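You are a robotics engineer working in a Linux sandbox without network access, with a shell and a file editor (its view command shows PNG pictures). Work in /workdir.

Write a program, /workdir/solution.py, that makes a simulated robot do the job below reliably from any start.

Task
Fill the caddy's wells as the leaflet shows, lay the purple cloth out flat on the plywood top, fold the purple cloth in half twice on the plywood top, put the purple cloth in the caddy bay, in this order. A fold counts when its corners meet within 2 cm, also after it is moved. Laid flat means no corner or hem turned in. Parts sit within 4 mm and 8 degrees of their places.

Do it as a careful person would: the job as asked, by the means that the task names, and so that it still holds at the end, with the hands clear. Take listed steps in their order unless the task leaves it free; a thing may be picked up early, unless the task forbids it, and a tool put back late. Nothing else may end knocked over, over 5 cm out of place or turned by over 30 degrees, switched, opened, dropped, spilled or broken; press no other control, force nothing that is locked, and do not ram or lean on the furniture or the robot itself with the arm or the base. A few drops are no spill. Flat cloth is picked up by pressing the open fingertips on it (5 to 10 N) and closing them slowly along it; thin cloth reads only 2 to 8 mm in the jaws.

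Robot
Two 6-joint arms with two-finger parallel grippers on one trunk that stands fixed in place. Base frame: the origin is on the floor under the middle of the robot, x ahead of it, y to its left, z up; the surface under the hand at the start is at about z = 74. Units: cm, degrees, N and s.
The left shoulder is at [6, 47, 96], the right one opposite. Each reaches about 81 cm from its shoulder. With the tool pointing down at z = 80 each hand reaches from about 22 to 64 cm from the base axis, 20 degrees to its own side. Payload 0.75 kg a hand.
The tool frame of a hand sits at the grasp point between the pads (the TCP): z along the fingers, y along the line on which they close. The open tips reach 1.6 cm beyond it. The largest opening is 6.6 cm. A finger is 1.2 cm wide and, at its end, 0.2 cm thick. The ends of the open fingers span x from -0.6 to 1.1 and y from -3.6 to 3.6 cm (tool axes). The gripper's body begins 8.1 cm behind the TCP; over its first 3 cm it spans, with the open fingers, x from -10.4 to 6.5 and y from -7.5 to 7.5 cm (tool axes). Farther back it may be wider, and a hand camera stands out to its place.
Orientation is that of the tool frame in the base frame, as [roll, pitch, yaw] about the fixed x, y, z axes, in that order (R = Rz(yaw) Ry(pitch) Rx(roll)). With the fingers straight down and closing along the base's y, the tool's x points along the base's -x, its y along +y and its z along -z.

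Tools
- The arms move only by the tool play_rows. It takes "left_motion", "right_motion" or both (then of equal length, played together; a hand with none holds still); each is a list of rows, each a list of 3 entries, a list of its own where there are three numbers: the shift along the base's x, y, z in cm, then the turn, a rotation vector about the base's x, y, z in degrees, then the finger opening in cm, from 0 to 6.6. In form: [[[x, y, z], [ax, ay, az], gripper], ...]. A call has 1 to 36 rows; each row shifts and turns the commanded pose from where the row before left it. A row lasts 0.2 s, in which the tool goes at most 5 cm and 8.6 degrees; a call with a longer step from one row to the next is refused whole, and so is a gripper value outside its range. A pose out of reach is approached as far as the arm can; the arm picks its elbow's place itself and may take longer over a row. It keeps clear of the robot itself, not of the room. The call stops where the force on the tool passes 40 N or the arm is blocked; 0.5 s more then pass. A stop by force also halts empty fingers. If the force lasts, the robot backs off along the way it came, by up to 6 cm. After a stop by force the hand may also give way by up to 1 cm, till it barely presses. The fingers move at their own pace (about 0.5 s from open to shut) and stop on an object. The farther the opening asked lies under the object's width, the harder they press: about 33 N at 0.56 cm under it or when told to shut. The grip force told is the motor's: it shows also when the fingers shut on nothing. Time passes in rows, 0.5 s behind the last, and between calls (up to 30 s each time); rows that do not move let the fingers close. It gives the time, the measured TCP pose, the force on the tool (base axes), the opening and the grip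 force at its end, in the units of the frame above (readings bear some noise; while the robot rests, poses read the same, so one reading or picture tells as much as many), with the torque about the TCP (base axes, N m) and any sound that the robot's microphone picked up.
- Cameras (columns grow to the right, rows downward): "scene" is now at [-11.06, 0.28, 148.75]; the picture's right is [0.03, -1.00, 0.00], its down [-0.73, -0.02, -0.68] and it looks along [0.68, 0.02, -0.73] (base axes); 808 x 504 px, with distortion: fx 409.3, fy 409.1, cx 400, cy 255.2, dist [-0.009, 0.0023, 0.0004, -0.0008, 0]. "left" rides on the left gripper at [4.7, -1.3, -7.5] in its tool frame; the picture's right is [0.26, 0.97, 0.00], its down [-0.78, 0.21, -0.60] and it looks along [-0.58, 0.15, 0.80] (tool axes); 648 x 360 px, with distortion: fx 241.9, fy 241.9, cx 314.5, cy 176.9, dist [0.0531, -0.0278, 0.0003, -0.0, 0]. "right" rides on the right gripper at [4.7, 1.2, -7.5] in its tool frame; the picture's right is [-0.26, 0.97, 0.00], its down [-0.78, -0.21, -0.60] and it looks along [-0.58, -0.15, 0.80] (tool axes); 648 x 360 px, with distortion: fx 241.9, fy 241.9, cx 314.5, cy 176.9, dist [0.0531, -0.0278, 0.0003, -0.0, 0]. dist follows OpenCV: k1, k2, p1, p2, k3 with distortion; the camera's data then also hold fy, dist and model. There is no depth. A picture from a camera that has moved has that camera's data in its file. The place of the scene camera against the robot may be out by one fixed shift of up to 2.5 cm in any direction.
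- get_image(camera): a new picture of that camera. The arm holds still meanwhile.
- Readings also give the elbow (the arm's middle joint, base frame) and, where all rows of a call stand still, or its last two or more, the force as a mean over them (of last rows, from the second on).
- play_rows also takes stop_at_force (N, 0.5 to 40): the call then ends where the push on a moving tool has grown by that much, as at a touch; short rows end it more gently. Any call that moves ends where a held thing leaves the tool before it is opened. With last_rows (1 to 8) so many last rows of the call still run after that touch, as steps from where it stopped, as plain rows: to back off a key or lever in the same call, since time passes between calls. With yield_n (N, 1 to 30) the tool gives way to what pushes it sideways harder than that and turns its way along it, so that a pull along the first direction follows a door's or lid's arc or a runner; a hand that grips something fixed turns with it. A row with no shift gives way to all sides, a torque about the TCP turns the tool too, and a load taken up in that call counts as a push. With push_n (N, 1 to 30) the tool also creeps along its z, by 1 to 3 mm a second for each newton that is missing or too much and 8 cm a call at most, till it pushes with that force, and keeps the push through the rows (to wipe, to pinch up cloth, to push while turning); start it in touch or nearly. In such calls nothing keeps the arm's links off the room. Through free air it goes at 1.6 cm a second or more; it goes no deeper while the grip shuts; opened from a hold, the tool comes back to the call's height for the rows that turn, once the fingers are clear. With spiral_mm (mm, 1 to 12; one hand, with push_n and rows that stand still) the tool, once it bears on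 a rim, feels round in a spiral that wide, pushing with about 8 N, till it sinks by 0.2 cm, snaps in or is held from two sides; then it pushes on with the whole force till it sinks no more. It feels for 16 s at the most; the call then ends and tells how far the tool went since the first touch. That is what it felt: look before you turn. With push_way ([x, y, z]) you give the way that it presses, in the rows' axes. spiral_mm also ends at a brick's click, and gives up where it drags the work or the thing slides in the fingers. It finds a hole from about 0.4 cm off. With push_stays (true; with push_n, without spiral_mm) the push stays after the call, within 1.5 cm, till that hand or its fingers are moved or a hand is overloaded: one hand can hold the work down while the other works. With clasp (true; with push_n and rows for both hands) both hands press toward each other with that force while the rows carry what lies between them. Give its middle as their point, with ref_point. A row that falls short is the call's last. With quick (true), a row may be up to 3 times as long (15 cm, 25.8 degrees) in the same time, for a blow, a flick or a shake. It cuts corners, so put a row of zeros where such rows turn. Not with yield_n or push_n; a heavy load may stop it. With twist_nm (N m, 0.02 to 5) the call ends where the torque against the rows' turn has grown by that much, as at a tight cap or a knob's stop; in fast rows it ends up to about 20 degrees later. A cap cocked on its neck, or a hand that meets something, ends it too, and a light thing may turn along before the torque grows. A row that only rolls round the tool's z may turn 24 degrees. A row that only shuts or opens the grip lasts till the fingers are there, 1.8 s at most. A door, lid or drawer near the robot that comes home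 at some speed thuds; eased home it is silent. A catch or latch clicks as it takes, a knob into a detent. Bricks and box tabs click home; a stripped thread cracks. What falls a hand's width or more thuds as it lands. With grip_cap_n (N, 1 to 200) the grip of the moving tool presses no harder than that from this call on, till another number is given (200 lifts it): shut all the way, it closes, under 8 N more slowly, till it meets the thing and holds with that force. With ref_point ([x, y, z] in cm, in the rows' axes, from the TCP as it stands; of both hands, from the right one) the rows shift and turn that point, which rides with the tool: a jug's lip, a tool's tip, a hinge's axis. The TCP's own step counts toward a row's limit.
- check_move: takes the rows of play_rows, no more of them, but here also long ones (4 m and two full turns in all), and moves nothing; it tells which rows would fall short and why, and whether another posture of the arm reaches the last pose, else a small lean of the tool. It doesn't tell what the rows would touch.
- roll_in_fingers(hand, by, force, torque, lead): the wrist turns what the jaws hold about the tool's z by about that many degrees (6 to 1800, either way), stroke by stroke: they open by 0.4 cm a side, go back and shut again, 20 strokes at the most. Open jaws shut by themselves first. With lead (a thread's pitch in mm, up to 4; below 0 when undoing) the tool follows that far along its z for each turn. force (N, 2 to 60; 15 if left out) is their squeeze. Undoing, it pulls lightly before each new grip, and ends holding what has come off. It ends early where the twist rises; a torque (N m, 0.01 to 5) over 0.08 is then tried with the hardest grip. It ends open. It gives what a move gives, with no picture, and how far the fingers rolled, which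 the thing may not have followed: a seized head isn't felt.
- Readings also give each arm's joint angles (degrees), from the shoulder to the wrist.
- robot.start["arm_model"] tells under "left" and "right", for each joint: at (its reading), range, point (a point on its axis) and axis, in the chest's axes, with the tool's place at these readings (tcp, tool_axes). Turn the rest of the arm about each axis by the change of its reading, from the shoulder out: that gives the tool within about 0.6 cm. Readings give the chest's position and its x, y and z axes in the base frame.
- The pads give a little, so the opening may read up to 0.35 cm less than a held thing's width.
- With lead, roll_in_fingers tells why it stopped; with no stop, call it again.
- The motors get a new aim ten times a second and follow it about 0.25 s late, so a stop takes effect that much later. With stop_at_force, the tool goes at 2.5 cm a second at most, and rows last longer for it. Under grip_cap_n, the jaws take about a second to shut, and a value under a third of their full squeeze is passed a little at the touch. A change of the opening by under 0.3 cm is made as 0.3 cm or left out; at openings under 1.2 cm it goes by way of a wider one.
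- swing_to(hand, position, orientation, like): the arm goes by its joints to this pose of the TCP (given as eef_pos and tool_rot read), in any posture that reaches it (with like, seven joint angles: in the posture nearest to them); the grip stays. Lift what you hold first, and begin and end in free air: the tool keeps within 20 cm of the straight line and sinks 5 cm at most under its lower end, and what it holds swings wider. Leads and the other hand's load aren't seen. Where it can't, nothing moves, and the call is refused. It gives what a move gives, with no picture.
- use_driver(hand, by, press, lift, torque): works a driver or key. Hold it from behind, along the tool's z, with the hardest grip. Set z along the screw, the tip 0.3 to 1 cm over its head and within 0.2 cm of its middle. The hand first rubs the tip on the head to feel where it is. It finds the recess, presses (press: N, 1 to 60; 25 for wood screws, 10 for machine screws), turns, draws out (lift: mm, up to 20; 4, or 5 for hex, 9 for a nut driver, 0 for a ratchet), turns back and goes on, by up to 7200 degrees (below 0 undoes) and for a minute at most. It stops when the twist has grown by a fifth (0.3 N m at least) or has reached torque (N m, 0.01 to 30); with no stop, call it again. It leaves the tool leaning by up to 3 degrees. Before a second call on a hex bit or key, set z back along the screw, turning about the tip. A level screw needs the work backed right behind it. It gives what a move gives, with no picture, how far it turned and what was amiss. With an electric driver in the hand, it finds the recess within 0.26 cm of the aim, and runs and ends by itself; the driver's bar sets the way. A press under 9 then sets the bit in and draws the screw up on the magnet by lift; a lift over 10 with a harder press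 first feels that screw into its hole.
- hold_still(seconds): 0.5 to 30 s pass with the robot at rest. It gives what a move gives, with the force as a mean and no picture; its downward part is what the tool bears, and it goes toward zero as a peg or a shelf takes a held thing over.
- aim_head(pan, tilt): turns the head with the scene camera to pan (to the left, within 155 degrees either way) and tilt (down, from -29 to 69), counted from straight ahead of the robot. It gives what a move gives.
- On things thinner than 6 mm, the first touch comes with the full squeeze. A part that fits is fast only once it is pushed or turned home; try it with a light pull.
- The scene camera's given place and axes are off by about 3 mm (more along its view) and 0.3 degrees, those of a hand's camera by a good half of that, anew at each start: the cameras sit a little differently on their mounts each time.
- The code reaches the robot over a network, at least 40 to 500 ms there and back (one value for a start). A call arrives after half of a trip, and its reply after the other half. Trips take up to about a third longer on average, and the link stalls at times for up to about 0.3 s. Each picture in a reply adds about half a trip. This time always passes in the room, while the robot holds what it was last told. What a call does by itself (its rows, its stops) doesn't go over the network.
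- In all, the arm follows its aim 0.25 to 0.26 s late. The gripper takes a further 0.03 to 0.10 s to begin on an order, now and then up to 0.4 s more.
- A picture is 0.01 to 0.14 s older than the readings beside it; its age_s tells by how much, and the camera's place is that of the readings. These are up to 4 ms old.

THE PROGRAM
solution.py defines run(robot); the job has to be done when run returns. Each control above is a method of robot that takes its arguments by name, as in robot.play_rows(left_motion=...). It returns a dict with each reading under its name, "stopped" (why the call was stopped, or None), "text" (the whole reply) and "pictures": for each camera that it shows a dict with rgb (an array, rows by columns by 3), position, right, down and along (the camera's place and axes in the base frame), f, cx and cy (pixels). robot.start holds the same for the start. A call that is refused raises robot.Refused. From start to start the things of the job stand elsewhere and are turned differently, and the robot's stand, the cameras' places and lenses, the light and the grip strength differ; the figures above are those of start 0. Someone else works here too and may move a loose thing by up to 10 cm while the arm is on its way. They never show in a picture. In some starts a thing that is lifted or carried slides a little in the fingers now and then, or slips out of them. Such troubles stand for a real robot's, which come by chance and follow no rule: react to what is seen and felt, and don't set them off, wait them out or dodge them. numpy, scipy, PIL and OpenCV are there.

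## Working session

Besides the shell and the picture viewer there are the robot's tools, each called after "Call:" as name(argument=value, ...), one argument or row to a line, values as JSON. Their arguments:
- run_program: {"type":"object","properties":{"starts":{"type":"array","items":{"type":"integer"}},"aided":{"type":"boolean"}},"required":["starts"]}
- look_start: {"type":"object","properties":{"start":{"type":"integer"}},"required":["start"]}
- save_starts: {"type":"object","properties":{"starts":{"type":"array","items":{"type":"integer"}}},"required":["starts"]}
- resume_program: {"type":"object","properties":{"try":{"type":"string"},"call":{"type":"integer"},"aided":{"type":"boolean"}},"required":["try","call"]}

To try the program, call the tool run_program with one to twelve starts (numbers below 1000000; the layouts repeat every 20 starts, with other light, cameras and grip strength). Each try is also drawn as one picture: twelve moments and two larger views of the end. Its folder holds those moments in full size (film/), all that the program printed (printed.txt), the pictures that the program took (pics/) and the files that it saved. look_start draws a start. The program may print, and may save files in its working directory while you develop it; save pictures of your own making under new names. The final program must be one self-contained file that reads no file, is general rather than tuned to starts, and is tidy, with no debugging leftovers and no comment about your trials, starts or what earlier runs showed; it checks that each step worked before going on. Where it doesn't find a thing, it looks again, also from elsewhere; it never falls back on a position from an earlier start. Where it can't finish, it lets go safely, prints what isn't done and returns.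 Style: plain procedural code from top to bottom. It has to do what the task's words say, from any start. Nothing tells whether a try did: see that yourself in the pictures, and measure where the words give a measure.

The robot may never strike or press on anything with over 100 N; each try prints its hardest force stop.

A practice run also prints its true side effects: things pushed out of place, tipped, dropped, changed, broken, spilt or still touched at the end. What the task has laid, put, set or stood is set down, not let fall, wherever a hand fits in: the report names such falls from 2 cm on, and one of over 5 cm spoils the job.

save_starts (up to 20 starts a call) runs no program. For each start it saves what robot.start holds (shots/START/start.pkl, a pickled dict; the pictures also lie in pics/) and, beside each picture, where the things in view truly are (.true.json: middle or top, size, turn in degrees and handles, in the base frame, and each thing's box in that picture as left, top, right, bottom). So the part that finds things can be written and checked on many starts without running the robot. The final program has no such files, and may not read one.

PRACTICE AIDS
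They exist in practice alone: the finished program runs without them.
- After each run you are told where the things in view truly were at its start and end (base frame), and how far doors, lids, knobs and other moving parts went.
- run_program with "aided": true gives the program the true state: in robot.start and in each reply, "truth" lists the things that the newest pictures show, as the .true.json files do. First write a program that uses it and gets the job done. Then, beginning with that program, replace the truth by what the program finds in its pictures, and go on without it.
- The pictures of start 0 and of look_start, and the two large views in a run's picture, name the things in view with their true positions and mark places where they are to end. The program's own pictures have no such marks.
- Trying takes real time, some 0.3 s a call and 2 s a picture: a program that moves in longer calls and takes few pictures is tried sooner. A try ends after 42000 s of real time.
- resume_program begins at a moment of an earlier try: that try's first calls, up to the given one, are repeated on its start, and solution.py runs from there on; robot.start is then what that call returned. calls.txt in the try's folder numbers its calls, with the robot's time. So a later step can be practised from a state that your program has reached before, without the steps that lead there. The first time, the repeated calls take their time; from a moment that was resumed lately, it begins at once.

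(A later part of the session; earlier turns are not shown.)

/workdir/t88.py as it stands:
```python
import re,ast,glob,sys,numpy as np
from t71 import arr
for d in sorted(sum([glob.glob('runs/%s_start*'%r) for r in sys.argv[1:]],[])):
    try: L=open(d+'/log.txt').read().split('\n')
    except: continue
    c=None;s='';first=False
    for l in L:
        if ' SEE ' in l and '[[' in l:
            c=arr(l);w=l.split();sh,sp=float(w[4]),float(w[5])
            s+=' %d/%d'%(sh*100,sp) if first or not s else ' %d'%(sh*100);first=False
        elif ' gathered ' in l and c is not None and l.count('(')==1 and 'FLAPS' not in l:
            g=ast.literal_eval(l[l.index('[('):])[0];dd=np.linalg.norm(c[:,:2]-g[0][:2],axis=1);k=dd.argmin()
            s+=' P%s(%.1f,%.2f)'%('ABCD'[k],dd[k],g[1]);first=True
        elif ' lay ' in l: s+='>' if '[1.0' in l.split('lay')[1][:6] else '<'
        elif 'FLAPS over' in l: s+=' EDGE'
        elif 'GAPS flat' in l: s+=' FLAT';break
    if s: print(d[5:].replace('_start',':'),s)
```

```bash
cd /workdir; python3 t71.py 044 | cut -c1-250; python3 t88.py 044 | cut -c1-400; cat > t91.py <<'E'
# gap history per run
import re,ast,glob,sys
for d in sorted(sum([glob.glob('runs/%s_start*'%r) for r in sys.argv[1:]],[])):
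    s=''
    for l in open(d+'/log.txt'):
        m=re.search(r'GAPS (\w+) (\[.*?\])',l)
        if m and m.group(1)!='flat':
            g=sorted(ast.literal_eval(m.group(2)))
            s+=' %s %s'%(m.group(1)[:5],'%.1f'%g[-1] if g[-1]<10 else '%.1f/%.1f'%(g[0],g[1]))
    print(d[5:].replace('_start',':'),s)
E
python3 t91.py 044 041
```

```text
044_start140  PD(2.6,h0.22) edge[0.1, 2.8, 0.1, 0.1]
    FLAT t=507 A 0.0/0.0 B 0.5/0.0 C 0.1/0.0 D 0.1/0.0
    F1 [0.3, 1.9] END 2.5
044_start141  PD(5.8,h0.85) PB(3.1,h0.27) PD(2.2,h0.18) edge[0.1, 0.1, 0.1, 1.5]
    FLAT t=652 A 0.1/0.0 B 0.2/0.0 C 0.1/-0.5 D 1.8/1.0
    F1 [0.3, 0.9] PD(2.1,h0.30) PB(8.0,h0.75) PA(8.0,h0.35) PD(9.5,h0.24) PC(2.8,h0.22) PD(2.3,h0.22)
    FLAT t=1103 A 0.0/0.2 B 0.2/0.0 C 0.2/0.0 D 1.0/1.1
    F1 [0.5, 1.5] PB(2.6,h0.34) PD(8.8,h0.34) PB(2.4,h0.22)
    FLAT t=1390 A 0.1/0.0 B 0.6/0.6 C 0.2/0.3 D 0.2/-0.1
    F1 [0.6, 1.0] END 1.4
044_start142  PD(1.0,h0.83) PB(2.3,h0.26) edge[0.3, 0.3, 0.0, 1.4] PA(2.8,h0.26)
    FLAT t=1053 A 0.2/0.6 B 0.3/0.0 C 0.1/0.2 D 1.1/1.0
    F1 [0.7, 1.3] END 1.5
044_start143  PD(1.5,h0.86) PB(3.2,h0.42) edge[0.1, 0.6, 0.2, 0.2]
    FLAT t=600 A 0.2/0.0 B 0.4/0.0 C 0.2/0.0 D 0.8/0.0
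    F1 [0.4, 1.2] END 1.1
044_start144  PD(2.7,h0.26)
    FLAT t=476 A 0.2/0.0 B 1.3/0.1 C 0.2/0.4 D 0.1/0.0
    F1 [0.7, 0.9] END 1.3
044_start145  PD(3.2,h0.32) PB(3.1,h0.23) edge[12.6, 0.6, 0.4, 0.8] edge[0.1, 0.2, 0.1, 0.7]
    FLAT t=755 A 0.1/0.8 B 1.1/0.0 C 0.3/0.0 D 0.2/0.2
    F1 [0.5, 2.5] END 2.1
044_start146  PD(4.2,h0.39) PB(2.5,h0.28)
    FLAT t=574 A 0.0/0.0 B 0.3/0.0 C 0.2/0.0 D 0.8/0.2
    F1 [0.3, 0.7] END 1.4
044_start147  PD(3.8,h0.88)
    FLAT t=708 A 0.1/0.0 B 0.1/0.0 C 0.1/0.0 D 1.4/0.2
    F1 [0.5, 0.8] END 0.9
044_start148  PD(2.8,h1.09) PB(2.2,h0.22) edge[8.6, 1.2, 0.5, 0.9] edge[0.2, 1.6, 0.1, 0.2]
    FLAT t=699 A 0.2/0.0 B 0.3/0.0 C 0.2/0.0 D 0.9/0.0
    F1 [0.4, 0.8] END 1.0
044_start149  PD(2.8,h0.20)
    FLAT t=495 A 0.2/0.5 B 0.3/0.0 C 0.1/0.0 D 0.6/0.4
    F1 [0.8, 0.8] END 2.2
044_start150  PD(2.3,h0.26)
    FLAT t=553 A 0.7/1.2 B 0.3/0.2 C 0.2/0.0 D 0.3/0.1
    F1 [0.3, 1.6] END 1.2
044_start151  PD(1.4,h0.64) PB(2.4,h0.20) PD(3.7,h0.24) PD(3.5,h0.00) PD(4.1,h0.80) PB(1.5,h0.00) PB(2.3,h0.74) PD(2.7,h0.24) edge[0.5, 1.4, 1.0, 19.2] END 39.2
044:140  28/28 PD(2.6,0.22)> 55/37 52 55 84 95 98 98 EDGE 93 97 98 FLAT
044:141  21/22 PD(5.8,0.85)> 39/34 PB(3.1,0.27)< 42/31 PD(2.2,0.18)> 52/38 76 98 99 99 99 99 99 EDGE 92 98 98 99 FLAT
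044:142  21/25 PD(1.0,0.83)< 43/32 PB(2.3,0.26)> 61/38 56 77 77 82 82 83 90 87 97 97 98 95 97 97 98 97 97 91 97 EDGE 77 69 79 69 69 PA(2.8,0.26)> 50/40 93 90 95 97 94 97 98 97 FLAT
044:143  19/25 PD(1.5,0.86)> 33/34 PB(3.2,0.42)< 40/37 49 89 97 97 97 EDGE 98 95 98 98 96 FLAT
044:144  21/21 PD(2.7,0.26)> 36/39 41 95 96 98 94 FLAT
044:145  21/23 PD(3.2,0.32)> 44/34 PB(3.1,0.23)< 52/40 59 85 81 83 87 EDGE 95 94 97 94 96 96 95 98 98 97 97 EDGE 92 97 98 96 92 FLAT
044:146  21/24 PD(4.2,0.39)< 45/35 PB(2.5,0.28)> 54/38 69 82 87 90 92 90 92 98 98 97 97 FLAT
044:147  20/21 PD(3.8,0.88)> 65/40 87 97 99 90 94 FLAT
044:148  20/24 PD(2.8,1.09)< 49/34 PB(2.2,0.22)> 54/38 63 78 81 83 83 86 86 85 84 89 88 87 90 EDGE 97 98 99 EDGE 99 98 97 FLAT
044:149  22/24 PD(2.8,0.20)> 51/39 82 81 81 81 90 97 98 98 FLAT
044:150  27/22 PD(2.3,0.26)> 47/38 51 74 74 76 82 91 99 98 FLAT
044:151  25/22 PD(1.4,0.64)< 35/33 PB(2.4,0.20)> 46/32 PD(3.7,0.24)< 37/31 37 44 54 54 56 54 PD(3.5,0.00) PD(4.1,0.80)> 35/26 PB(1.5,0.00) PB(2.3,0.74)< 33/29 PD(2.7,0.24)> 51/40 60 88 91 93 94 91 89 80 87 76 75 EDGE
041:101  fold1 0.4/0.7 shove 0.4/0.6 fold2 2.7 turne 2.7 turne 2.8 shove 2.7 shove 2.6 bay 2.1 end 2.1
041:102  end 3.7/9.3
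041:103  fold1 1.0/1.1 shove 1.0/1.4 fold2 1.6 turne 1.6 turne 1.6 shove 1.8 shove 1.7 bay 1.7 end 1.7
041:107  fold1 0.7/2.3 shove 0.6/2.3 shove 0.7/2.1 fold2 1.9 turne 1.6 turne 1.6 shove 1.7 bay 0.8 end 0.8
041:108  end 7.8/9.1
041:109  fold1 0.7/0.9 shove 0.7/1.0 shove 0.8/1.1 fold2 1.1 turne 1.2 turne 1.2 shove 1.2 shove 1.1 bay 1.2 end 1.2
041:111  end 2.8/8.1
041:112  fold1 28.9/28.9 fold2 28.9/28.9 end 24.1/26.2
041:113  fold1 0.5/0.5 shove 0.6/1.1 fold2 0.8 turne 0.9 turne 0.9 shove 1.3 bay 1.0 end 1.0
041:115  fold1 0.5/2.2 shove 0.4/2.1 fold2 2.1 turne 2.3 turne 2.3 shove 2.3 shove 2.2 bay 3.1 end 3.1
041:116  fold1 0.5/0.6 shove 0.5/0.7 fold2 0.8 turne 0.7 turne 0.7 shove 0.8 shove 0.7 bay 0.8 end 0.8
041:119  fold1 0.4/0.5 shove 0.4/0.5 fold2 1.5 turne 1.4 turne 1.3 shove 1.3 shove 1.3 bay 0.8 end 0.8
044:140  fold1 0.3/1.9 shove 0.4/1.8 shove 0.4/1.9 shove 0.4/2.2 fold2 2.1 turne 2.3 turne 2.4 shove 2.5 bay 2.5 end 2.5
044:141  fold1 0.3/0.9 fold2 0.3/0.9 fold1 0.5/1.5 fold2 0.5/1.5 fold1 0.6/1.0 shove 0.6/1.5 shove 0.5/1.5 fold2 1.1 turne 1.0 turne 1.0 shove 1.1 shove 1.0 bay 1.4 end 1.4
044:142  fold1 0.7/1.3 shove 0.7/1.3 fold2 1.3 turne 1.2 turne 1.2 shove 1.3 bay 1.5 end 1.5
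044:143  fold1 0.4/1.2 shove 0.4/1.2 fold2 1.4 turne 1.3 turne 1.2 shove 1.2 shove 1.4 bay 1.1 end 1.1
044:144  fold1 0.7/0.9 shove 0.8/0.9 fold2 1.7 turne 1.6 turne 1.6 shove 1.7 shove 1.6 bay 1.3 end 1.3
044:145  fold1 0.5/2.5 shove 0.6/2.4 fold2 2.3 turne 2.2 turne 2.2 shove 2.3 bay 2.1 bay 2.1 end 2.1
044:146  fold1 0.3/0.7 shove 0.3/0.6 fold2 1.0 turne 0.9 turne 0.9 shove 1.1 shove 1.2 bay 1.1 bay 1.4 end 1.4
044:147  fold1 0.5/0.8 shove 0.5/1.1 fold2 1.6 turne 1.6 turne 1.5 shove 1.6 shove 1.5 bay 0.9 end 0.9
044:148  fold1 0.4/0.8 shove 0.4/0.7 fold2 1.3 turne 1.3 turne 1.2 shove 1.3 bay 1.0 end 1.0
044:149  fold1 0.8/0.8 shove 0.8/1.0 fold2 0.9 turne 1.3 turne 1.5 shove 2.0 shove 2.0 bay 2.2 end 2.2
044:150  fold1 0.3/1.6 shove 0.2/1.6 fold2 1.5 turne 1.5 turne 1.3 shove 1.2 shove 1.6 bay 1.2 end 1.2
044:151  end 5.7/17.9
```

```bash
cd /workdir && wc -l src/*.py
```

```text
   190 src/base.py
   159 src/caddy.py
    76 src/calib.py
   139 src/camera.py
   140 src/clothsee.py
    47 src/colours.py
   146 src/dev.py
   374 src/fill.py
   386 src/flatten.py
    97 src/fold.py
   140 src/grasp.py
   127 src/items.py
    73 src/main.py
   283 src/motion.py
   239 src/packet.py
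   216 src/partsee.py
   151 src/room.py
   160 src/touch.py
  3143 total
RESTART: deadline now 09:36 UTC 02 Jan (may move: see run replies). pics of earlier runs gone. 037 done
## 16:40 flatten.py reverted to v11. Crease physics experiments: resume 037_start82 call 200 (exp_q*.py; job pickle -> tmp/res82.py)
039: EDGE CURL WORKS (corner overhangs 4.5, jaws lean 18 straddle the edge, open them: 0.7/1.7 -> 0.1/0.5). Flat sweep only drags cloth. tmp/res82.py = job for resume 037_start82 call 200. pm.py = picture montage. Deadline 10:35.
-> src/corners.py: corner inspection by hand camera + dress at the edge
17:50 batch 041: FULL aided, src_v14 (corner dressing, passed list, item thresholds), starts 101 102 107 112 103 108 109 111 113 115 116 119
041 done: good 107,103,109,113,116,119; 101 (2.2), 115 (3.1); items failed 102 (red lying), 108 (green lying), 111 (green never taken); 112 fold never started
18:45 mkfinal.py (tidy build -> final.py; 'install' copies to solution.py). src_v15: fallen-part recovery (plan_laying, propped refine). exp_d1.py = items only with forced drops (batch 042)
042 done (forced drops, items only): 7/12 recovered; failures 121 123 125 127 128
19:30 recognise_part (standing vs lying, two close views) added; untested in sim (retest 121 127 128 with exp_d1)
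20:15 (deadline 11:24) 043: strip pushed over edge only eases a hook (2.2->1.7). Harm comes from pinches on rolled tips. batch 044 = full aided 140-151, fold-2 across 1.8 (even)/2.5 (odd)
```

```bash
cd /workdir && cat src/main.py src/packet.py
```

```text
# ------------------------------------------------------------ the whole job


def measures(box, least, most):
    note("measures", box and box[2])
    return box is not None and np.all(box[2] > least) and np.all(box[2] < most)


def fold_twice(job, middle, yaw):
    """Fold the flat cloth in half and, if its layers have come out even, once more. Gives its box then, or None."""
    _gaps(job, "flat")  # DEV
    strip = box_on_top(job) if fold_once(job, middle, yaw) else None
    _gaps(job, "fold1")  # DEV
    if strip: note('STRIP', box_from_above(job, strip)[0])  # DEV
    box = fold_again(job, strip) if measures(strip, (13.3, 28.3), (15.7, 30.9)) else None
    box = box and measured_box(job, box)[0]
    _gaps(job, "fold2")  # DEV
    return box


def fold_and_stow(job):
    """Lay the cloth flat, fold it and put it in the bay, beginning anew where a step goes wrong. Gives what isn't done."""
    undone, box = "the cloth is not laid flat, folded and put in the bay", None
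    for _ in range(6):
        park(job, "left")
        track_caddy(job, scene_look(job))
        quarters = 0
        if not measures(box, 12.5, 17.5):
            flat = lay_flat(job, folding_place(job))
            note("FLAT", flat)
            if flat is None:
                break
            undone, box, quarters = "the cloth is not folded and put in the bay", fold_twice(job, *flat), 2
        if measures(box, 12.5, 17.5):
            if put_in_bay(job, box, quarters):
                if not settle_in_bay(job, box[2]):
                    return "the folded cloth doesn't lie well in the bay"
                return None if measures(box, 13.3, 16.3) else "the corners of the cloth in the bay may not meet"
            undone, box = "the folded cloth is not in the bay", box_on_top(job)
    return undone


def do_job(job):
    """Gives what isn't done, or None."""
    move_together(job, {hand: [(PARK[hand], tool_rot(0))] for hand in HANDS}, step=4.8, turn=8)
    if not find_caddy(job):
        return "nothing is done, for the caddy wasn't found"
    if job["robot"].truth: _shift(job)  # DEV
    for hand in HANDS:
        if not any(calibrate(job, hand) for _ in range(2)):
            return f"nothing is done, for the {hand} hand couldn't see the caddy"
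        park(job, hand)
    if job["v"]["skip"]: job["seated"] = set(PARTS)  # DEV
    if not fill_wells(job):
        return "the cloth is untouched, and these parts are not in their wells: " + ", ".join(sorted(set(PARTS) - job["seated"]))
    park(job, "right")
    return fold_and_stow(job)


def run(robot):
    robot = _Spy(robot)  # DEV
    job = new_job(robot)
    job["v"] = _variant(job)  # DEV
    try:
        undone = do_job(job)
        for hand in HANDS:
            park(job, hand)
    except robot.Refused as refusal:
        undone = f"the job was broken off, for a move was refused ({refusal})"
    print("Not done: " + undone if undone else "Done.")
    note("END", undone); _gaps(job, "end")


# -------------------------------------- the second fold, and into the bay

# All layers of a folded cloth are held only by their faces, where they stand out over the top's left edge.
HEM_OVERHANG, JAWS_OUT, FACE_LEAN, FACE_OPENING = 2.0, 0.25, 75, 6.0
# The upper half is laid so much longer than the lower, for it creeps back when the cloth is carried.
UPPER_LEAD = 0.35
# The way of the fingertips in the second fold: as shares of their reach from its line, along and up, and the tool's lean.
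TURNING = ((0.8, 0.27, 50), (0.5, 0.55, 25), (0.0, 0.82, -5), (-0.5, 0.62, -35), (-0.88, 0.28, -45))
# How far right of the bay's middle the folded cloth's edge is seen when it lies in the middle.
SEEN_IN_BAY = 8.65


def folded_box(outline):
    """Middle, yaw (within 45 degrees) and the sides along x and y of the rectangle that fits the outline."""
    yaw = wrap(cv2.minAreaRect(outline.astype(np.float32))[2], 90)
    low, high = np.percentile(turned(outline, -yaw), [4, 96], axis=0)
    return turned((low + high) / 2, yaw), yaw, high - low


def fitted_box(points, box):
    """The box made to fit these points of its rim; a side that they don't show stays where it is."""
    middle, yaw, size = box

    def misses(values, scale):
        local = turned(points - middle, -yaw - values[4])
        gaps = np.c_[values[:2] - local, local - values[2:4]]
        ranked = np.sort(gaps, 1)
        return np.r_[ranked[:, 3] * (ranked[:, 2] < -1.0), 0.3 * scale * (values - np.r_[-size / 2, size / 2, 0])]

    values = np.r_[-size / 2, size / 2, 0]
    for scale in (1.0, 0.3):
        values = least_squares(misses, values, args=(scale,), loss="cauchy", f_scale=scale).x
    return middle + turned((values[:2] + values[2:4]) / 2, yaw + values[4]), yaw + values[4], values[2:4] - values[:2]


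def box_from_above(job, box, azimuth=0):
    """The box of the folded cloth as the left hand's camera sees it, or None; and the picture. Of a strip it sees the open side."""
    outline, seen, cam = close_outline(job, "left", box[0] + [5.0 if box[2][1] > 22 else -0.5, 0], 33, tool_rot(azimuth))
    if seen.sum() < 60:
        return None, cam
    if seen.mean() > 0.9:
        box = folded_box(outline)
    box = fitted_box(outline[seen], box)
    note("box", box, seen.mean())
    return box, cam


def box_on_top(job):
    """The box of the folded cloth as the head sees it, or None."""
    outline = look_at_cloth(job)
    return None if outline is None else folded_box(outline)


def measured_box(job, expected):
    """The box from above and the picture; where the cloth doesn't lie as expected, the head looks for it first."""
    box, cam = box_from_above(job, expected)
    if box is None or np.abs(box[2] - expected[2]).max() > 2 or np.linalg.norm(box[0] - expected[0]) > 4:
        box = box_on_top(job)
        note("LOOK AGAIN", expected, box)
        if box is not None:
            box, cam = box_from_above(job, box)
    return box, cam


def edge_place(job, box):
    """The place on the top's left edge where the folded cloth is pushed over it."""
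    x = max(box[0][0], 35.0, near_edge(job) + 10)
    return np.array([x, left_edge(job, x)])


def hang_over_edge(job, box, quarters, overhang):
    """Turn the folded cloth by so many quarter turns and push its left end over the top's edge. Gives its box there and the edge's y, or None."""
    length, (x, edge) = box[2][1], edge_place(job, box)
    for count in range(-quarters, 4):
        (middle, yaw, size), turns_left = box, max(-count, 0)
        swing, end = 100 * (turns_left > 0), np.array([x, edge + overhang - 7 - 6 * turns_left])
        shove(job, middle + turned([0, length / 2 - 7], yaw + swing), yaw, swing - yaw, end)
        box, cam = measured_box(job, (end + [0, 7 - length / 2], 0.0, size))
        if box is None or abs(box[2][1] - length) > 4:
            return None
        middle, yaw, size = box
        if turns_left:
            _gaps(job, "turned")  # DEV
            continue
        box = (middle + turned([0, (length - size[1]) / 2], yaw), yaw, np.array([size[0], length]))
        edge = edge_in_hand(job, cam, middle[0], 9.5)
        note("overhang", box[0][1] + length / 2 - edge, yaw, "seen", middle[1] + size[1] / 2 - edge); _gaps(job, "shoved")
        if abs(box[0][1] + length / 2 - edge - overhang) < 0.37 + 0.11 * count and abs(yaw) < 4 + count:
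            return box, edge
    return None


def face_pose(job, xy, height, yaw, lean, slant):
    """The pose with the fingertips at this place, pointing down and to the right by lean and away from the robot by slant."""
    rot = rot_z(yaw) @ rot_x(-lean) @ tool_rot(0, slant)
    return at_height(xy, job["table"] + height) - rot @ TIP, rot


def below_rim(job, spot, gap, height, yaw, lean, slant):
    """The pose with the lower of the open fingertips this far outside the top's edge, and this high."""
    pos, rot = face_pose(job, spot + [0, gap + 0.5 * abs(math.sin(math.radians(slant)))], height, yaw, lean, slant)
    return pos - rot[:, 1] * FACE_OPENING / 2, rot


def grip_faces(job, spot, *attitude):
    """Shut the left hand on the cloth that stands out at this spot of the edge, the lower finger rising along the top's side."""
    cross_to(job, "left", below_rim(job, spot, 4, 2.5, *attitude), FACE_OPENING)
    move(job, "left", [below_rim(job, spot, 4, -2.3, *attitude)], step=2.5)
    arrive(job, {"left": below_rim(job, spot, 1.2, -2.3, *attitude)}, 0.25, 2, step=1.5)
    low = below_rim(job, spot, JAWS_OUT, -1.9, *attitude)
    move(job, "left", [low], step=0.6, rest=1)
    _flaps(job, "open", ["left"], attitude[0], True)  # DEV
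    drift = face_pose(job, spot + [0, JAWS_OUT], 0.4, *attitude)[0] - low[0]
    play(job, "left", [(drift / 5, np.zeros(3), grip) for grip in (5.0, 4.0, 3.0, 2.0, 1.0)] + still_rows(0, 2), grip_cap_n=200)
    _flaps(job, "shut", ["left"], attitude[0], True)  # DEV
    return THINNEST_HOLD < job["left"]["opening"] < 2.0


def easiest(job, choices, poses_of):
    """The choice whose poses are least awkward for the left hand; each choice begins with its own cost."""
    costs = [choice[0] + sum(max(awkwardness(job, "left", pose, 1.0) - 5, 0) for pose in poses_of(*choice[1:])) for choice in choices]
    note("easiest", min(costs), choices[int(np.argmin(costs))])
    return choices[int(np.argmin(costs))][1:]


def release_faces(job, way):
    """Open the fingers a little and draw them off the cloth along way, level at first."""
    set_grip(job, "left", job["left"]["opening"] + 1.3)
    pose = aimed_pose(job, "left")
    move(job, "left", [(pose[0] + at_height(way * far, high), pose[1]) for far, high in ((1.5, 0.5), (3.0, 2.5), (3.0, 8))], step=1.5)


def take_by_faces(job, box, quarters, overhang, across, slants):
    """Push the folded cloth over the edge and grip it there, so far across from its middle line. Gives its box and the hand's slant, or None."""
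    for turns in (quarters, 0, 0):
        placed = hang_over_edge(job, box, turns, overhang)
        if placed is None:
            return None
        box, edge = placed
        along, line = direction(box[1] + 90), box[0] + turned([across, 0], box[1])
        spot = line + along * (edge - line[1]) / along[1]
        choices = [(0.3 * abs(lean - FACE_LEAN) + 0.1 * slant, lean, slant) for lean in range(45, 81, 5) for slant in slants]
        lean, slant = easiest(job, choices, lambda lean, slant: [below_rim(job, spot, 4, -2.3, box[1], lean, slant)])
        if grip_faces(job, spot, box[1], lean, slant):
            return box, slant
        release_faces(job, along)
    return None


def resting_corner(job, middle, yaw):
    """Where the head sees the far corner of the strip's right end, in the strip's axes."""
    outline = outline_of(scene_look(job), job["table"] + 0.2)
    points = np.zeros((0, 2)) if outline is None else turned(outline - middle, -yaw)
    return np.array([edge_along(points, 0, HALF / 2, 4 - HALF, 3), edge_along(points, 1, -HALF, 3.5, 3)])


def fold_again(job, box):
    """Turn the strip's left half over onto its right half. Gives the box where it should then lie, or None."""
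    taken = take_by_faces(job, box, 0, HEM_OVERHANG, job['v']['across'], (0, 10, 20))
    if taken is None:
        return None
    (middle, yaw, size), slant = taken
    along, tips = direction(yaw + 90), fingertips(job, "left")[:2]
    reach = (tips - middle) @ along
    line, corner = tips - reach * along, resting_corner(job, middle, yaw)
    arc = [face_pose(job, line + along * far * reach, high * reach, yaw, lean, slant) for far, high, lean in TURNING]
    carry(job, {"left": arc[:3]}, step=2.2, rest=1)
    drift = turned(np.nan_to_num(resting_corner(job, middle, yaw) - corner), yaw)
    note("DRIFT", drift); _flaps(job, "arc 2", ["left"], yaw)
    held = carry(job, {"left": [(pos + at_height(drift, 0), rot) for pos, rot in arc[3:]]}, step=2.2)
    arrive(job, {"left": face_pose(job, line + drift - along * (reach + UPPER_LEAD), 1.5, yaw, TURNING[-1][2], slant)}, 0.25, 2, step=1.5)
    _flaps(job, "laid 2", ["left"], yaw, True)  # DEV
    release_faces(job, -along)
    return (middle + drift - along * HALF / 2, yaw, np.array([size[0], HALF])) if held else None


def bay_middle(job):
    return caddy_point(job["caddy"], (BAY_END + WALL - CADDY_HALF[0]) / 2, 0, 0)[:2]


def leaning_pose(job, xy, height, yaw, lean, slant):
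    """A face pose that leans more where the arm's reach demands it."""
    poses = [face_pose(job, xy, height, yaw, more, slant) for more in range(lean, 88, 3)]
    return max(poses, key=lambda pose: min(joint_margin(joints_at(job, "left", *pose)), 1))


def bay_path(job, grip, short, slant):
    """The poses in which the hanging cloth is set down at the bay's right side and laid back; grip is where it is held, from its middle."""
    yaw, hanging = job["caddy"]["yaw"], HALF / 2 + grip[1] - 0.5
    end = bay_middle(job) + turned(grip + [0, short - 1.0], yaw)
    stops = ((12, hanging + 5.5, 12), (12, hanging + 1.2, 12), (7, hanging - 1.5, 20), (3.5, hanging - 4.5, 28), (1, 4.5 + 0.3 * short, 36), (0, 2.0 + 0.5 * short, 42))
    return [leaning_pose(job, end - direction(yaw + 90) * far, high, yaw, lean, slant) for far, high, lean in stops]


def put_in_bay(job, box, quarters):
    """Take the folded cloth by its open end, so many quarter turns from the left, and lay it in the bay. Gives whether the hand held it."""
    overhang, across = HEM_OVERHANG + 0.2, -1.8
    spot, grip = edge_place(job, box) + [across, 0], np.array([across, box[2][1] / 2 - overhang + JAWS_OUT])
    choices = [(0.1 * abs(slant) + 3 * short + 0.1 * math.degrees(math.asin(-bay_path(job, grip, short, slant)[1][1][1, 2])), short, slant)
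               for short in (0, 1, 2, 3) for slant in range(-20, 41, 10)]
    short, slant = easiest(job, choices, lambda *choice: bay_path(job, grip, *choice) + [below_rim(job, spot, 4, -2.3, 0, 50, choice[1])])
    taken = take_by_faces(job, box, quarters, overhang, across, [slant])
    if taken is None:
        return False
    (middle, yaw, _), _ = taken
    along, spot = direction(yaw + 90), fingertips(job, "left")[:2]
    note("grip", grip, turned(spot - middle, -yaw), short, slant)
    track_caddy(job, scene_look(job))
    path = [face_pose(job, spot - along * far, high, yaw, lean, slant) for far, high, lean in ((1.75, 5, 45), (6, 11.5, 22), (12, 18, 12))]
    laying = bay_path(job, turned(spot - middle, -yaw), short, slant)
    halfway = leaning_pose(job, np.mean([path[-1][0], laying[0][0]], 0)[:2], 18, yaw, 12, slant)
    held = carry(job, {"left": path + [halfway, laying[0]]}, step=3, rest=2)
    _flaps(job, "hung 3", ["left"], 0, True)  # DEV
    held = held and carry(job, {"left": laying[1:3]}, step=1.4, rest=1)
    _flaps(job, "landed 3", ["left"], 0, True)  # DEV
    held = held and carry(job, {"left": laying[3:]}, step=1.6, rest=2)
    _flaps(job, "laid 3", ["left"], 0, True)  # DEV
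    release_faces(job, 0.6 * along)
    return held


def settle_in_bay(job, size):
    """Draw the folded cloth off the bay's left wall if it lies on that. Gives whether it then lies in the bay."""
    for tries_left in (2, 1, 0):
        box, _ = box_from_above(job, (bay_middle(job), job["caddy"]["yaw"], size), -90)
        if box is None:
            return False
        right = box[0] - turned([0, box[2][1] / 2], box[1])
        offset = turned(right - bay_middle(job), -job["caddy"]["yaw"]) + [0, SEEN_IN_BAY]
        note("in bay", offset, box); _gaps(job, "bay")
        if not (tries_left and 1.2 < offset[1] < 8):
            break
        park(job, "left")
        way = direction(job["caddy"]["yaw"] - 90)
        slide(job, right - 2.5 * way, right + (offset[1] - 2.5) * way, "right", 1.3)
        park(job, "right")
    return np.abs(offset).max() < 2.3 and box[2].max() < 18.5
```

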